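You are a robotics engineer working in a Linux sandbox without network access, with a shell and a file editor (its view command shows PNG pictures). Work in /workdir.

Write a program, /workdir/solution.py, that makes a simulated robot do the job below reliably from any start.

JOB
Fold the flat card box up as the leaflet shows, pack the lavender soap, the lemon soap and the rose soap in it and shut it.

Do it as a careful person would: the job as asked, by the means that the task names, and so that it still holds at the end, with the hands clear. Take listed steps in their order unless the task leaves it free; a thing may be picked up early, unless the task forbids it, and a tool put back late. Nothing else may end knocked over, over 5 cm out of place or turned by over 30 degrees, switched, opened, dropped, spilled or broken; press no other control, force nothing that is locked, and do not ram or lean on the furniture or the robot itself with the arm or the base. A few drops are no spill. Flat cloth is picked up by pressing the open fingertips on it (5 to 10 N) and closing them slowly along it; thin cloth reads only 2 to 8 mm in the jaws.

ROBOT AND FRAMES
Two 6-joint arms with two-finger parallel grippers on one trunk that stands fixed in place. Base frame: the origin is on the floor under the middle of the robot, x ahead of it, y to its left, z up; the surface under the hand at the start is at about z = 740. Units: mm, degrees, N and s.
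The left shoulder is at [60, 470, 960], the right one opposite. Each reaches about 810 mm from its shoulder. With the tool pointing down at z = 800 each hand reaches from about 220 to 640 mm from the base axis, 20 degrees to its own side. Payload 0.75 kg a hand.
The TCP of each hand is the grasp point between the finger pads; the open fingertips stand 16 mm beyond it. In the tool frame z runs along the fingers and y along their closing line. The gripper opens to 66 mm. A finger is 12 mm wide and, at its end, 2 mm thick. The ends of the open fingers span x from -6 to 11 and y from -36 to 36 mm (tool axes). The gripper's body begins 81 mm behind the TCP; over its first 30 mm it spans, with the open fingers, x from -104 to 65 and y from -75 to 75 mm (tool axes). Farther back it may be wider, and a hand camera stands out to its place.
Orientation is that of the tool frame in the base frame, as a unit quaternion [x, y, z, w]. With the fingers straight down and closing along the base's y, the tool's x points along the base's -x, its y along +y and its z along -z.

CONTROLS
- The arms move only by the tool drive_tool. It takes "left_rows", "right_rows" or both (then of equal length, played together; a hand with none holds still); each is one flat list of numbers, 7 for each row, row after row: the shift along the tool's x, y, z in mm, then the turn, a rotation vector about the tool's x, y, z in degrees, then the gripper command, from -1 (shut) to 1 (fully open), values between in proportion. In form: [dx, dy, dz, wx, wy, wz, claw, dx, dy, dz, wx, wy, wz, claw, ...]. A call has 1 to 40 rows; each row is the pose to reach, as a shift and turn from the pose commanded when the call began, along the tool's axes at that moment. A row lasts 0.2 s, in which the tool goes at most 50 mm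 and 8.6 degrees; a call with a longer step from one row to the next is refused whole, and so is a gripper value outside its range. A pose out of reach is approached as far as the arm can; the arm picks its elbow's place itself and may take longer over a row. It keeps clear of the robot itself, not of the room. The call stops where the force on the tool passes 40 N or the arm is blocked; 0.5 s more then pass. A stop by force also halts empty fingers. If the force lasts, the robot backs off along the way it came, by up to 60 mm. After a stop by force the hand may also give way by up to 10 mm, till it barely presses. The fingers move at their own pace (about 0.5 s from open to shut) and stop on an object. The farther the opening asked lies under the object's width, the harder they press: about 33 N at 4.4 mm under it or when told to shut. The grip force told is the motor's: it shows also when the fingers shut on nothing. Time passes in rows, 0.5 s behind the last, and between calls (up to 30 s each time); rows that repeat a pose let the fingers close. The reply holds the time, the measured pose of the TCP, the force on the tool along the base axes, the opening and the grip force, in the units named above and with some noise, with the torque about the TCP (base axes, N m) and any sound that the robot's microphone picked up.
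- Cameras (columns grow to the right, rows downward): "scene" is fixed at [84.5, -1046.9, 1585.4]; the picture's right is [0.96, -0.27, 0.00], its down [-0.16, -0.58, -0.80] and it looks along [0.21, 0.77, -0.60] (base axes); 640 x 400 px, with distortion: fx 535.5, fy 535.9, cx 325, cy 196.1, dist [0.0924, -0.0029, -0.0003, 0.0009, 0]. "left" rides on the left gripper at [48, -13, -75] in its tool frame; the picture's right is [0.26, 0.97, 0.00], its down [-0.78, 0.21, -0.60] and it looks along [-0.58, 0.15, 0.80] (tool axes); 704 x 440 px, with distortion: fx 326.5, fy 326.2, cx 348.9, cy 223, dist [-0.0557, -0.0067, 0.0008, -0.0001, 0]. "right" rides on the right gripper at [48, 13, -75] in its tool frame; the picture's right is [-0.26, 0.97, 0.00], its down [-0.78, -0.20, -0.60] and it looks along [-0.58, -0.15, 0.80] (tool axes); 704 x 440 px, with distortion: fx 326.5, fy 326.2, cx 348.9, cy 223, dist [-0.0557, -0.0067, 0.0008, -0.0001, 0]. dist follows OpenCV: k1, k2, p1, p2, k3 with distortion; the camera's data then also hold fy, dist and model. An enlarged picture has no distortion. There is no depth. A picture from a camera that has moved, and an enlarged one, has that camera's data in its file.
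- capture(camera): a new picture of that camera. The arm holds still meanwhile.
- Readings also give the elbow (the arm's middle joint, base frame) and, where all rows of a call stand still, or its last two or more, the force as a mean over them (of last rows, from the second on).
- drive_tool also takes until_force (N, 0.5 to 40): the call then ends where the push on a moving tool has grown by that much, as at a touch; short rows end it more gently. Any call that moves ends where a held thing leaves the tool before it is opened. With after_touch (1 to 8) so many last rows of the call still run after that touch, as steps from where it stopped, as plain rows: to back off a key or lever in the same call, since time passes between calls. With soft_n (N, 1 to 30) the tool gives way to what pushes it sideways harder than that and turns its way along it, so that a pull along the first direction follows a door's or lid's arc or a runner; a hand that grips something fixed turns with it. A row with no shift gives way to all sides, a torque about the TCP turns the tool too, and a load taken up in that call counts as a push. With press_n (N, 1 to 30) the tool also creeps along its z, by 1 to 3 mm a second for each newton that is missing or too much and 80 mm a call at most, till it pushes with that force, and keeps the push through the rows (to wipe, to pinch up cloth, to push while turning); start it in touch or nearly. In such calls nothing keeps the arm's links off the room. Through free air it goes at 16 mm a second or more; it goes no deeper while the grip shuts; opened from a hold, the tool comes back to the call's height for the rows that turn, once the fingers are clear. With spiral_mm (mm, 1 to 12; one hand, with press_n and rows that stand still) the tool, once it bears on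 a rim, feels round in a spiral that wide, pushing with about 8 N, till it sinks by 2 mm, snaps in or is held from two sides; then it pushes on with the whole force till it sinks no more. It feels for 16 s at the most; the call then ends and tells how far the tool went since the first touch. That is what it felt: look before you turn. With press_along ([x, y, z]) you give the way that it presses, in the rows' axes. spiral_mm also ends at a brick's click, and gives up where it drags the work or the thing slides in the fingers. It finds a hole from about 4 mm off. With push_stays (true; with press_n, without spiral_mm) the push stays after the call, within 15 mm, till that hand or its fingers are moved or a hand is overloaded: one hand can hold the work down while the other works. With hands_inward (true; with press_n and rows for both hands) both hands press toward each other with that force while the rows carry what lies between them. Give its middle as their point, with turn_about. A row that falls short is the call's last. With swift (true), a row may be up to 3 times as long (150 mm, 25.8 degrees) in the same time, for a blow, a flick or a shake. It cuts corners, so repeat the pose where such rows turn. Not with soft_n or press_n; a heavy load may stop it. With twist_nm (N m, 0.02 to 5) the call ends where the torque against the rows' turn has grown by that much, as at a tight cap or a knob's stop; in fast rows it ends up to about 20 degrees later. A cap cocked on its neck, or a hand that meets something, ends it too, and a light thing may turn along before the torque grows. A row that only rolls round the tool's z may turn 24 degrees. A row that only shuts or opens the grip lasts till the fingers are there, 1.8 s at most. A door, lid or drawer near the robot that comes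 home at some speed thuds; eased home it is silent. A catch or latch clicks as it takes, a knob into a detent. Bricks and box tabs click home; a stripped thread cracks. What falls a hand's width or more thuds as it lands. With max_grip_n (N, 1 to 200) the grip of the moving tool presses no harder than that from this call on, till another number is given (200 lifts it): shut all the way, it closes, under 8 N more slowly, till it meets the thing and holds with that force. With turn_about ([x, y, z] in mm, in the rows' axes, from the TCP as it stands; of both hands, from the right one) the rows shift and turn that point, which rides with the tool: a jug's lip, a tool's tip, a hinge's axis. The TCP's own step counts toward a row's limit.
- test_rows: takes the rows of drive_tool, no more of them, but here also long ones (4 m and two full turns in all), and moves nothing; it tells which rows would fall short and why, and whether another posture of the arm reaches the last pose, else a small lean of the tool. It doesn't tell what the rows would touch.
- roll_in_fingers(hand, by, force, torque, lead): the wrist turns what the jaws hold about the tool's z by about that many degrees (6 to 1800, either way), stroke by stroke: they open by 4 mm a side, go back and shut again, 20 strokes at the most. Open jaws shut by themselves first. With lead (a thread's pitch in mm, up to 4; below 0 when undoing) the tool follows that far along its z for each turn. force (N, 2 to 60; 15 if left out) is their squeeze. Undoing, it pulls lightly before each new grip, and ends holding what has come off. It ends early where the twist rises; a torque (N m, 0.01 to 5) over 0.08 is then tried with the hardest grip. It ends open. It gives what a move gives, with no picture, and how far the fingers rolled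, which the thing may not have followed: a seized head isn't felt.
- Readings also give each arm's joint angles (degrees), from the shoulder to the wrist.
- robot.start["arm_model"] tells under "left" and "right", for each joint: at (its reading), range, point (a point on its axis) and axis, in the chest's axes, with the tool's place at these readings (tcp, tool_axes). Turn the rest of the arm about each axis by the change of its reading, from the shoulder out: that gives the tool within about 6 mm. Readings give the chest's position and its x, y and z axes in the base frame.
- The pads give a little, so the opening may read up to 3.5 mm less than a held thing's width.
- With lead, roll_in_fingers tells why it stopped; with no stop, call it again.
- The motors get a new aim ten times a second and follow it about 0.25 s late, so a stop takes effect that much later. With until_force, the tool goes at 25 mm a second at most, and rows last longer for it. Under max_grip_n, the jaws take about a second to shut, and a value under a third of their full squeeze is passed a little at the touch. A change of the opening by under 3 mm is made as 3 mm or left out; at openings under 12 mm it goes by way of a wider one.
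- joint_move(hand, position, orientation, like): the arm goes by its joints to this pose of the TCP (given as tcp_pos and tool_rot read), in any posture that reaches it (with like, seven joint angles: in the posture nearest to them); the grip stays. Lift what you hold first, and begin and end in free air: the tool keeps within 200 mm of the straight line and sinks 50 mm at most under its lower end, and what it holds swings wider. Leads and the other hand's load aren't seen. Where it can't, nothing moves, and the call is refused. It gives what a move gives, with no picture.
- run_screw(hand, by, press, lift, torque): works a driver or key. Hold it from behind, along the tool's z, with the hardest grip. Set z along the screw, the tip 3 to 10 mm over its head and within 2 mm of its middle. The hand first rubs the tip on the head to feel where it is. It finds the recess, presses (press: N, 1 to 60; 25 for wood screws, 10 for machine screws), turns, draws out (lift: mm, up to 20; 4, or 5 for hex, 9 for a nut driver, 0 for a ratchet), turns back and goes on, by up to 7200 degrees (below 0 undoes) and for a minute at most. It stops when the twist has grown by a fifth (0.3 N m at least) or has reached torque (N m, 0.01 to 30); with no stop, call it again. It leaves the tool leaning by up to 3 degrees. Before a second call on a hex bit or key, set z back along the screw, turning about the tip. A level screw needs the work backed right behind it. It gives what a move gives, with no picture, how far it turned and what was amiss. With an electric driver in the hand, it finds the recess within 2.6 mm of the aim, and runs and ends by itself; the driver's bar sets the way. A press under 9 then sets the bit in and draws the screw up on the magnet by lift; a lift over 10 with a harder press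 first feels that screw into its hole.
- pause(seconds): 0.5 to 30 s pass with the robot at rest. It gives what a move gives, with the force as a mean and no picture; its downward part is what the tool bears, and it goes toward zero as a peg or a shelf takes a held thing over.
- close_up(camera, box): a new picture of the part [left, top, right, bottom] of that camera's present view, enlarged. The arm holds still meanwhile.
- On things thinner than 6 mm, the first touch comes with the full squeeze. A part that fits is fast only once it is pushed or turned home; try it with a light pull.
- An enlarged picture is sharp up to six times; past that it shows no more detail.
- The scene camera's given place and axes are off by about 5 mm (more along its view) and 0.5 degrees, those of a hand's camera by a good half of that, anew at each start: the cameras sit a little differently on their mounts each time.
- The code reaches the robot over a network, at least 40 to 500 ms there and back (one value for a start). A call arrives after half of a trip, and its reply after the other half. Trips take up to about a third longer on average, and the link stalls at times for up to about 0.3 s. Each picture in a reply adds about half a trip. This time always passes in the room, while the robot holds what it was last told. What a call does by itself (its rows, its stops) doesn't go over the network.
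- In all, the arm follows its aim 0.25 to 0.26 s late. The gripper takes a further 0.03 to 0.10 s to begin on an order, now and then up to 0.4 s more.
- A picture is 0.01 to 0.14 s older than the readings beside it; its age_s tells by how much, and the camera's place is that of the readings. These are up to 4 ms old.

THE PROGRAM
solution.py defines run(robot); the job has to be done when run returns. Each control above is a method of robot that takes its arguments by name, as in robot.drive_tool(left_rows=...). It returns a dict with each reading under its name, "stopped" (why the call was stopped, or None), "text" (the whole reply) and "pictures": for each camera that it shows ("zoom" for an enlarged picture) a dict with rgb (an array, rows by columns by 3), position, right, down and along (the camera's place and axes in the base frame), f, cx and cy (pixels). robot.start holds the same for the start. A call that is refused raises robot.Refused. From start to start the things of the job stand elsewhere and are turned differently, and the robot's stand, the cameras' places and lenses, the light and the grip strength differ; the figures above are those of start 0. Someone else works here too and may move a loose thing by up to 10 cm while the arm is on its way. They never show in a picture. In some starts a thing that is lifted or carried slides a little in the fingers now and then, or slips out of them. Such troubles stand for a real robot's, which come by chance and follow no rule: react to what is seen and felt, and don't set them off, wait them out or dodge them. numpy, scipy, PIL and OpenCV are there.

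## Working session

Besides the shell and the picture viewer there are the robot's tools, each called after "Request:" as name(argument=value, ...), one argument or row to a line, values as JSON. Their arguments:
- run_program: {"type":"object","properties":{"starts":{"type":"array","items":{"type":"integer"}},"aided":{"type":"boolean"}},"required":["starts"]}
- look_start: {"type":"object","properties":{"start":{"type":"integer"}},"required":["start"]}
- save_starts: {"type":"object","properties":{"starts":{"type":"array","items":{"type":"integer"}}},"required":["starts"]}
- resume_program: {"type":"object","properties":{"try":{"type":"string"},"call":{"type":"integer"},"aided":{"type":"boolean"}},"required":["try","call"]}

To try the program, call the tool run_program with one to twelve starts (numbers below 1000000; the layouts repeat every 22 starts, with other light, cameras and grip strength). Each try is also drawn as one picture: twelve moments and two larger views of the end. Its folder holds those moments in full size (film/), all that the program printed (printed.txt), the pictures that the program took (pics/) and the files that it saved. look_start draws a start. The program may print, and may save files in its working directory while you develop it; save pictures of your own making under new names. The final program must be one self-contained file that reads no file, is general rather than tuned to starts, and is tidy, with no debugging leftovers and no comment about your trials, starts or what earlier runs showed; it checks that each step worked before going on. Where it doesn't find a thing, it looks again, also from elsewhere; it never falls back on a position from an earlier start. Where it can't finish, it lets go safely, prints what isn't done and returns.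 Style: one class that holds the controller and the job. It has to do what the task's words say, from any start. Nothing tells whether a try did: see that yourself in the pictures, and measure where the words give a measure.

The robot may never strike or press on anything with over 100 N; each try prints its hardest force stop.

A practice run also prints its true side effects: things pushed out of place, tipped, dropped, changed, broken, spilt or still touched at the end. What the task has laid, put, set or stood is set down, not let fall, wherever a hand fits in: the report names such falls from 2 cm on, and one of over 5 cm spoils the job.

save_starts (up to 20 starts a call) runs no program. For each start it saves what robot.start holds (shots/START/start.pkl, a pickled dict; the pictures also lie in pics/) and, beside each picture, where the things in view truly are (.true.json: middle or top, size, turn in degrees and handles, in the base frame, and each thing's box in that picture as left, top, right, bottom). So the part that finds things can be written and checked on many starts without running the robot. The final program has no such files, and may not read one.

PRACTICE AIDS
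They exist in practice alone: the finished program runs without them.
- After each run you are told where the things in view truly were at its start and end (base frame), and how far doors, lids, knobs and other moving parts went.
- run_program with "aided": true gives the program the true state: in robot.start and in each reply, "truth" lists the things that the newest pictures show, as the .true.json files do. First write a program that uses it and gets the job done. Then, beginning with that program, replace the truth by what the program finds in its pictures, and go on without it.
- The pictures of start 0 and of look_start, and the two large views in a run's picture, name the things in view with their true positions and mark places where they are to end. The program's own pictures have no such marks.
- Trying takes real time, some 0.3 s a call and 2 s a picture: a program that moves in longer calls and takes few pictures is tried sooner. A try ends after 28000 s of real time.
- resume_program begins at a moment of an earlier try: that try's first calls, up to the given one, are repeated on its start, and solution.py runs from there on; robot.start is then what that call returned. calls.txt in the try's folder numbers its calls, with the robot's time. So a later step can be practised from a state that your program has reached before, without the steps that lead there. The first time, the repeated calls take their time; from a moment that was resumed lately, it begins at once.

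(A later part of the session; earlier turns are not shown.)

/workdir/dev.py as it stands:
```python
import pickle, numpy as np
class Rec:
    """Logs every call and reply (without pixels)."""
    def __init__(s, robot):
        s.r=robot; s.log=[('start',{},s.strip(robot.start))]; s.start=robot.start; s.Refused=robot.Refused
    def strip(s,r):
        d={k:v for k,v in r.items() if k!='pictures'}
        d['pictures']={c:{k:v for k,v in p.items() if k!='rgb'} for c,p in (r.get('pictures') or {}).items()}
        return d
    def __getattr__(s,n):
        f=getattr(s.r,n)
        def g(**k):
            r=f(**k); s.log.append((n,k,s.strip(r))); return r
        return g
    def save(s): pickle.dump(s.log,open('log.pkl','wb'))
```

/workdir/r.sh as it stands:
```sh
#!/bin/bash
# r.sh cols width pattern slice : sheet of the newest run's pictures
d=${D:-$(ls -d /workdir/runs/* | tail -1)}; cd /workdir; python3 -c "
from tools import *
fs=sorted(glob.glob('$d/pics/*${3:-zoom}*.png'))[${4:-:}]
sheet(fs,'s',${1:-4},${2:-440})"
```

```bash
cd /workdir; cut -c1-230 runs/060_start1/printed.txt; ./r.sh 4 470 zoom -16:
```

```text
plan 5.5 right hold [ 0.  93.1 19.5] tilt 0 q [ 48.7  -5.2 141.4 -59.7  18.7   6.8] [44.  57.1 51.4  0.3 71.4 10.6]
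  truth  [418.0, -4.0, 741.0] 146.0 0 {'iw': 97, 'fw': 90, 'wt': 83, 'rfe': 90, 'lf': -7, 'llw': 88, 'rs': 90, 'ls': 90, 'l': 4, 'lbe': 89}
   model [415.7  -1.8 742.5 -32.9] {'s+': 90, 's-': 90, 'fe+': 90, 'fe-': 90, 'be+': 89, 'be-': 86, 'fwl': 90, 'wtp': 83, 'iwl': 98, 'bwl': 33, 'ld': 6, 'w+': 91, 'w-': 88} t 936.9
look 190
carry left [370. -20.] -9.43121682699281
plan 10.0 right hold [ 0.  93.1 19.5] tilt 0 q [ 43.5  20.  108.5 -19.2  78.8  61.2] [  50.6   44.9   75.8    0.4   59.1 -138.9]
look 254
  truth  [375.0, -20.0, 741.0] 170.0 0 {'iw': 97, 'fw': 90, 'wt': 84, 'rs': 90, 'ls': 90, 'rlw': 88, 'lf': 76, 'rbe': 86, 'lbe': 88, 'bw': 25}
   model [372.6 -19.7 742.5  -9.4] {'s+': 90, 's-': 90, 'fe+': 90, 'fe-': 90, 'be+': 89, 'be-': 86, 'fwl': 90, 'wtp': 83, 'iwl': 98, 'bwl': 25, 'ld': 5, 'w+': 91, 'w-': 88, 'fp': 76} t 1008.8
checkpoint flap call 390 t 1008.8
drag left [-63.1  64.2   0. ] -> [-63.3  60.3  -0. ] tilt 12
drag left [-105.7   84.     0. ] -> [-111.1   88.6   -0. ] tilt 48
drag left [-89.2  80.3   0. ] -> [-88.5  79.   -0. ] tilt 30
  truth  [375.0, -20.0, 741.0] 170.0 0 {'lf': 76, 'llw': 88, 'l': 4, 'rlw': 88, 'bw': 25, 'lbe': 88}
   model [372.6 -19.7 742.5  -9.4] {'s+': 90, 's-': 90, 'fe+': 90, 'fe-': 90, 'be+': 89, 'be-': 86, 'fwl': 90, 'wtp': 83, 'iwl': 98, 'bwl': 25, 'ld': 5, 'w+': 91, 'w-': 88, 'fp': 76} t 1171.7
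checkpoint soaps call 453 t 1171.7
18 options
plan 10.0 right hold [-0.  93.1 19.5] tilt 0 q [ 24.7  -3.7 128.5  58.8  43.2  -6.5] [  50.6   45.    75.5    0.4   59.2 -139. ]
guide 10 (45, 0, 0, 90)
  truth [36, 9] err [0.1 0.3 2.4] ex -1.1 [374.0, -22.0, 741.0] 170.0 0 {'iw': 97, 'fw': 90, 'wt': 84, 'lf': 76, 'rfe': 90, 'l': 6, 'llw': 88, 'rs': 90, 'ls': 90, 'rlw': 88}
     tips [   0.1 -256.5  151.8] [-0.2 94.1 17.8] F [ 0.  -1.4 -6.5] [ 0.3  0.8 20.7]
  truth [56, 14] err [-0.8 -1.2 -3.3] ex 0.2 [374.0, -22.0, 741.0] 170.0 0 {'iw': 97, 'fw': 90, 'wt': 84, 'lf': 76, 'rfe': 90, 'l': 9, 'llw': 88, 'rlw': 88, 'rs': 90, 'ls': 90}
     tips [  -0.8 -183.2  193.8] [-0.2 94.2 17.8] F [-4.9 -6.2 -0.3] [ 3.6 -1.2 22.3]
  truth [70, 18] err [-2.6  0.2 -3.6] ex 0.2 [374.0, -22.0, 741.0] 170.0 0 {'iw': 97, 'fw': 90, 'wt': 84, 'lf': 76, 'rfe': 90, 'l': 11, 'llw': 88, 'rlw': 88, 'rs': 90, 'ls': 90}
     tips [  -2.6 -120.3  201.2] [-0.2 94.  17.8] F [-4.7 -7.5 -0.6] [-0.4  2.6 19.5]
  truth [82, 22] err [-2.4 -0.3 -3.3] ex -0.3 [374.0, -22.0, 741.0] 170.0 0 {'iw': 97, 'fw': 90, 'wt': 84, 'lf': 76, 'rfe': 90, 'l': 13, 'llw': 88, 'rlw': 88, 'rs': 90, 'ls': 90}
     tips [ -2.4 -70.  187.2] [-0.2 94.  17.8] F [-3.8 -8.7 -0.2] [ 0.   1.7 20.6]
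  truth [90, 30] err [-1.3 -0.6 -2.6] ex -1.1 [374.0, -22.0, 741.0] 170.0 0 {'iw': 97, 'fw': 90, 'wt': 84, 'l': 29, 'rfe': 90, 'lf': 76, 'llw': 88, 'rlw': 88, 'rs': 90, 'ls': 90, 'bw': 90}
     tips [ -1.3 -33.4 160.7] [-0.2 94.  17.8] F [-4.7 -7.1  2.1] [-0.5  1.6 20.6]
  truth released [374.0, -22.0, 741.0] 170.0 0 {'wt': 83, 'l': 30, 'iw': 96, 'fw': 89, 'lf': 76, 'rfe': 90, 'llw': 88, 'rlw': 88, 'rs': 90, 'ls': 90, 'bw': 90}
     tips [ -1.7 -32.1 160.6] [-1. 93. 67.] F [-2.2 -6.   1.6] [ 1.3  1.1 -4.1]
  truth [90, 42] err [-2.1  0.2 -1.8] ex -1.3 [374.0, -22.0, 741.0] 170.0 0 {'l': 42, 'wt': 83, 'fw': 89, 'iw': 96, 'lf': 76, 'rfe': 90, 'llw': 88, 'rlw': 88, 'bw': 90, 'lbe': 90, 'ls': 90}
     tips [ -2.1 -14.5 141.4] [ -0.1 120.3  73.5] F [-3.9 -8.1  2.5] [ 6.4 -2.9 -4.7]
  truth [90, 54] err [-2.1  0.2 -0.6] ex -1.8 [374.0, -22.0, 741.0] 170.0 0 {'l': 53, 'wt': 83, 'fw': 89, 'iw': 96, 'lf': 76, 'rfe': 90, 'llw': 88, 'rlw': 88, 'bw': 90, 'ls': 90, 'rs': 90}
     tips [ -2.1  -0.1 121.1] [ -0.1 120.5  73.7] F [-4.8 -8.2  2.9] [ 5.8 -2.5 -4.2]
  truth [90, 65] err [-1.8 -0.9 -1.8] ex -2.0 [374.0, -22.0, 741.0] 170.0 0 {'l': 64, 'wt': 83, 'lf': 76, 'fw': 89, 'iw': 96, 'rfe': 90, 'llw': 88, 'rlw': 88, 'ls': 90, 'rs': 90, 'bw': 90}
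     tips [ -1.8  10.7 100.3] [ -0.2 120.9  74.2] F [-4.5 -8.6  2.8] [ 5.1 -2.8 -4. ]
  truth [90, 73] err [-1.4 -1.5 -1.1] ex -2.0 [374.0, -22.0, 741.0] 170.0 0 {'l': 72, 'lf': 76, 'wt': 83, 'fw': 89, 'iw': 96, 'rfe': 90, 'llw': 88, 'rlw': 88, 'ls': 90, 'rs': 90, 'bw': 90}
     tips [-1.4 16.3 85.5] [ -0.1 121.1  74.4] F [-4.4 -9.1  2.9] [ 5.6 -2.3 -3.6]
  truth [90, 78] err [-1.3 -1.2 -1.6] ex -2.0 [374.0, -22.0, 741.0] 170.0 0 {'l': 77, 'lf': 76, 'wt': 83, 'fw': 89, 'iw': 96, 'rfe': 90, 'llw': 88, 'rlw': 88, 'ls': 90, 'rs': 90, 'bw': 90}
     tips [-1.3 19.1 75.9] [  0.  121.2  74.6] F [-4.7 -9.2  4.9] [ 5.1 -1.1 -4. ]
checkpoint landed call 482 t 1239.8
  truth near [374.0, -22.0, 741.0] 170.0 0 {'lf': 73, 'l': 80, 'wt': 83, 'fw': 89, 'iw': 96, 'rfe': 90, 'llw': 88, 'rlw': 88, 'ls': 90, 'rs': 90, 'bw': 90}
     tips [-1.3 19.1 71.2] [ 2.2 97.3 64.4] F [-3.5 -8.1  2.7] [-6.4  4.6  3.1]
  truth push3 [375.0, -25.0, 741.0] 170.0 0 {'lf': 67, 'wt': 83, 'l': 84, 'fw': 90, 'iw': 96, 'rfe': 90, 'llw': 88, 'rlw': 88, 'ls': 90, 'rs': 90, 'bw': 87}
     tips [-1.5 19.5 71. ] [ 4.5 92.1 64.2] F [-2.9 -7.5  4.4] [-7.3  7.6  4.1]
  truth push6 [374.0, -28.0, 741.0] 170.0 0 {'lf': 66, 'wt': 83, 'l': 84, 'fw': 90, 'iw': 96, 'rfe': 90, 'rlw': 88, 'llw': 88, 'rs': 90, 'ls': 90, 'bw': 86}
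     tips [-2.2 21.3 70.9] [ 4.8 87.2 64.4] F [ -2.6 -10.3   3.4] [-6.8  8.3  3.3]
  truth push8 [373.0, -32.0, 741.0] 170.0 0 {'lf': 59, 'wt': 83, 'l': 86, 'fw': 90, 'iw': 96, 'rfe': 90, 'rlw': 88, 'llw': 88, 'rs': 90, 'ls': 90, 'bw': 87}
     tips [-3.7 23.7 67.5] [ 3.8 82.  62.2] F [-2.2 -9.6  7.2] [-6.1 10.3  5.8]
  truth away [372.0, -33.0, 741.0] 170.0 0 {'l': 88, 'lf': 40, 'wt': 83, 'fw': 90, 'iw': 96, 'rfe': 90, 'rlw': 88, 'llw': 88, 'rs': 90, 'ls': 90, 'bw': 88}
     tips [-6.3 25.1 60.1] [ -0.8 109.8  63.4] F [-0.2  0.6  7.1] [ 7.2 -4.7 -6. ]
  truth down [372.0, -33.0, 741.0] 170.0 0 {'l': 93, 'lf': -44, 'wt': 83, 'fw': 89, 'iw': 96, 'rfe': 90, 'rlw': 88, 'rs': 90, 'llw': 88, 'ls': 90, 'bw': 87}
     tips [-5.8 25.3 50.6] [ -0.6 120.4  61.8] F [-3.  -5.  15.5] [ 8.8 -3.4 -5.7]
  truth hard [372.0, -33.0, 741.0] 170.0 0 {'l': 95, 'lf': -68, 'wt': 83, 'fw': 89, 'iw': 96, 'rfe': 90, 'rlw': 88, 'rs': 90, 'llw': 88, 'ls': 90, 'bw': 87}
     tips [-6.  24.9 45.3] [ -1.4 120.8  62.6] F [ 2.9  7.3 15.7] [ 6.8 -3.5 -4.4]
  truth soft [371.0, -34.0, 741.0] 170.0 0 {'l': 91, 'lf': -12, 'wt': 83, 'fw': 89, 'iw': 96, 'rfe': 90, 'rlw': 88, 'llw': 88, 'rs': 90, 'ls': 90, 'bw': 87}
     tips [-5.  24.3 55.5] [ -1.6 121.   62.9] F [-0.  -0.4 -3.7] [ 6.2 -3.5 -5. ]
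  truth off [371.0, -34.0, 741.0] 170.0 0 {'lf': -12, 'wt': 83, 'fw': 89, 'l': 91, 'iw': 96, 'rfe': 90, 'llw': 88, 'rlw': 88, 'ls': 90, 'rs': 90, 'bw': 87}
     tips [ -1.5  -6.1 108.9] [ -1.5 121.2  63.3] F [ 5.9  9.9 -2.2] [ 5.  -2.8 -5. ]
  truth 10 s [371.0, -34.0, 741.0] 170.0 0 {'lf': -12, 'wt': 83, 'fw': 89, 'l': 91, 'iw': 96, 'rfe': 90, 'llw': 88, 'rlw': 88, 'ls': 90, 'bw': 87, 'rs': 90}
     tips [ -1.5  -6.1 108.9] [ -1.5 121.2  63.3] F [ 5.9  9.9 -2.2] [ 5.  -2.8 -5. ]
end t 1266.4 real 705
```

View /workdir/v/s.png

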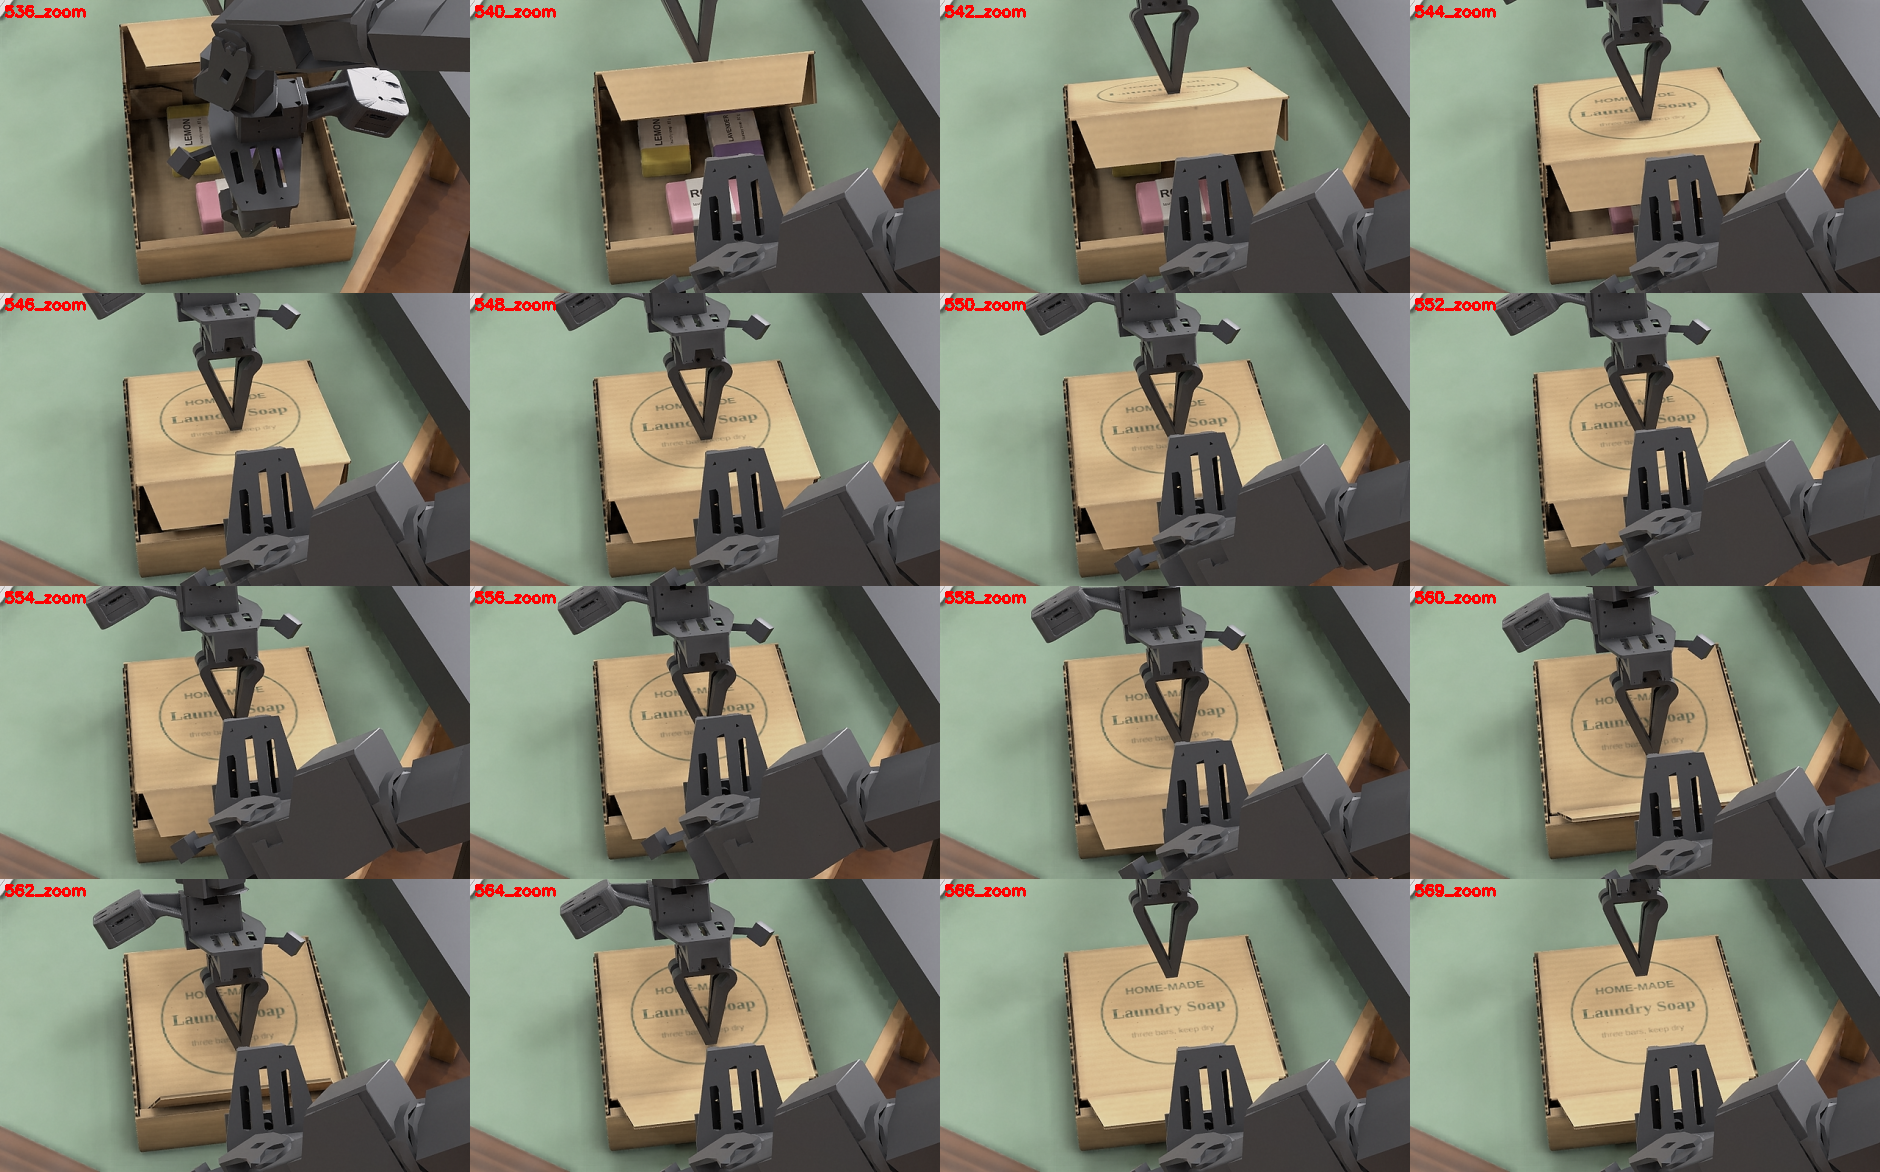

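```bash
cd /workdir && ls && wc -l src/*.py devj.py exp_shut.py solution.py
```

```text
__pycache__
body.py
build.sh
cal1.pkl
cal1.py
cal2.py
cal3.py
cal4.py
cal5.py
ctl.py
dev.py
devj.py
dry.py
ed.py
exp.py
exp_front.py
exp_shut.py
feas.py
flat.py
kfit.py
kin.py
last.sh
old_drag.txt
ov.py
pics
r.sh
runs
shots
soapt.py
sol.py
solution.py
src
start0
sumr.py
tools.py
v
  220 src/1_geo.py
  300 src/2_ctl.py
  240 src/3_vis.py
  199 src/4_plan.py
  116 src/5_fold.py
   84 src/6_move.py
  169 src/7_pack.py
   96 devj.py
   42 exp_shut.py
   40 solution.py
 1506 total
```

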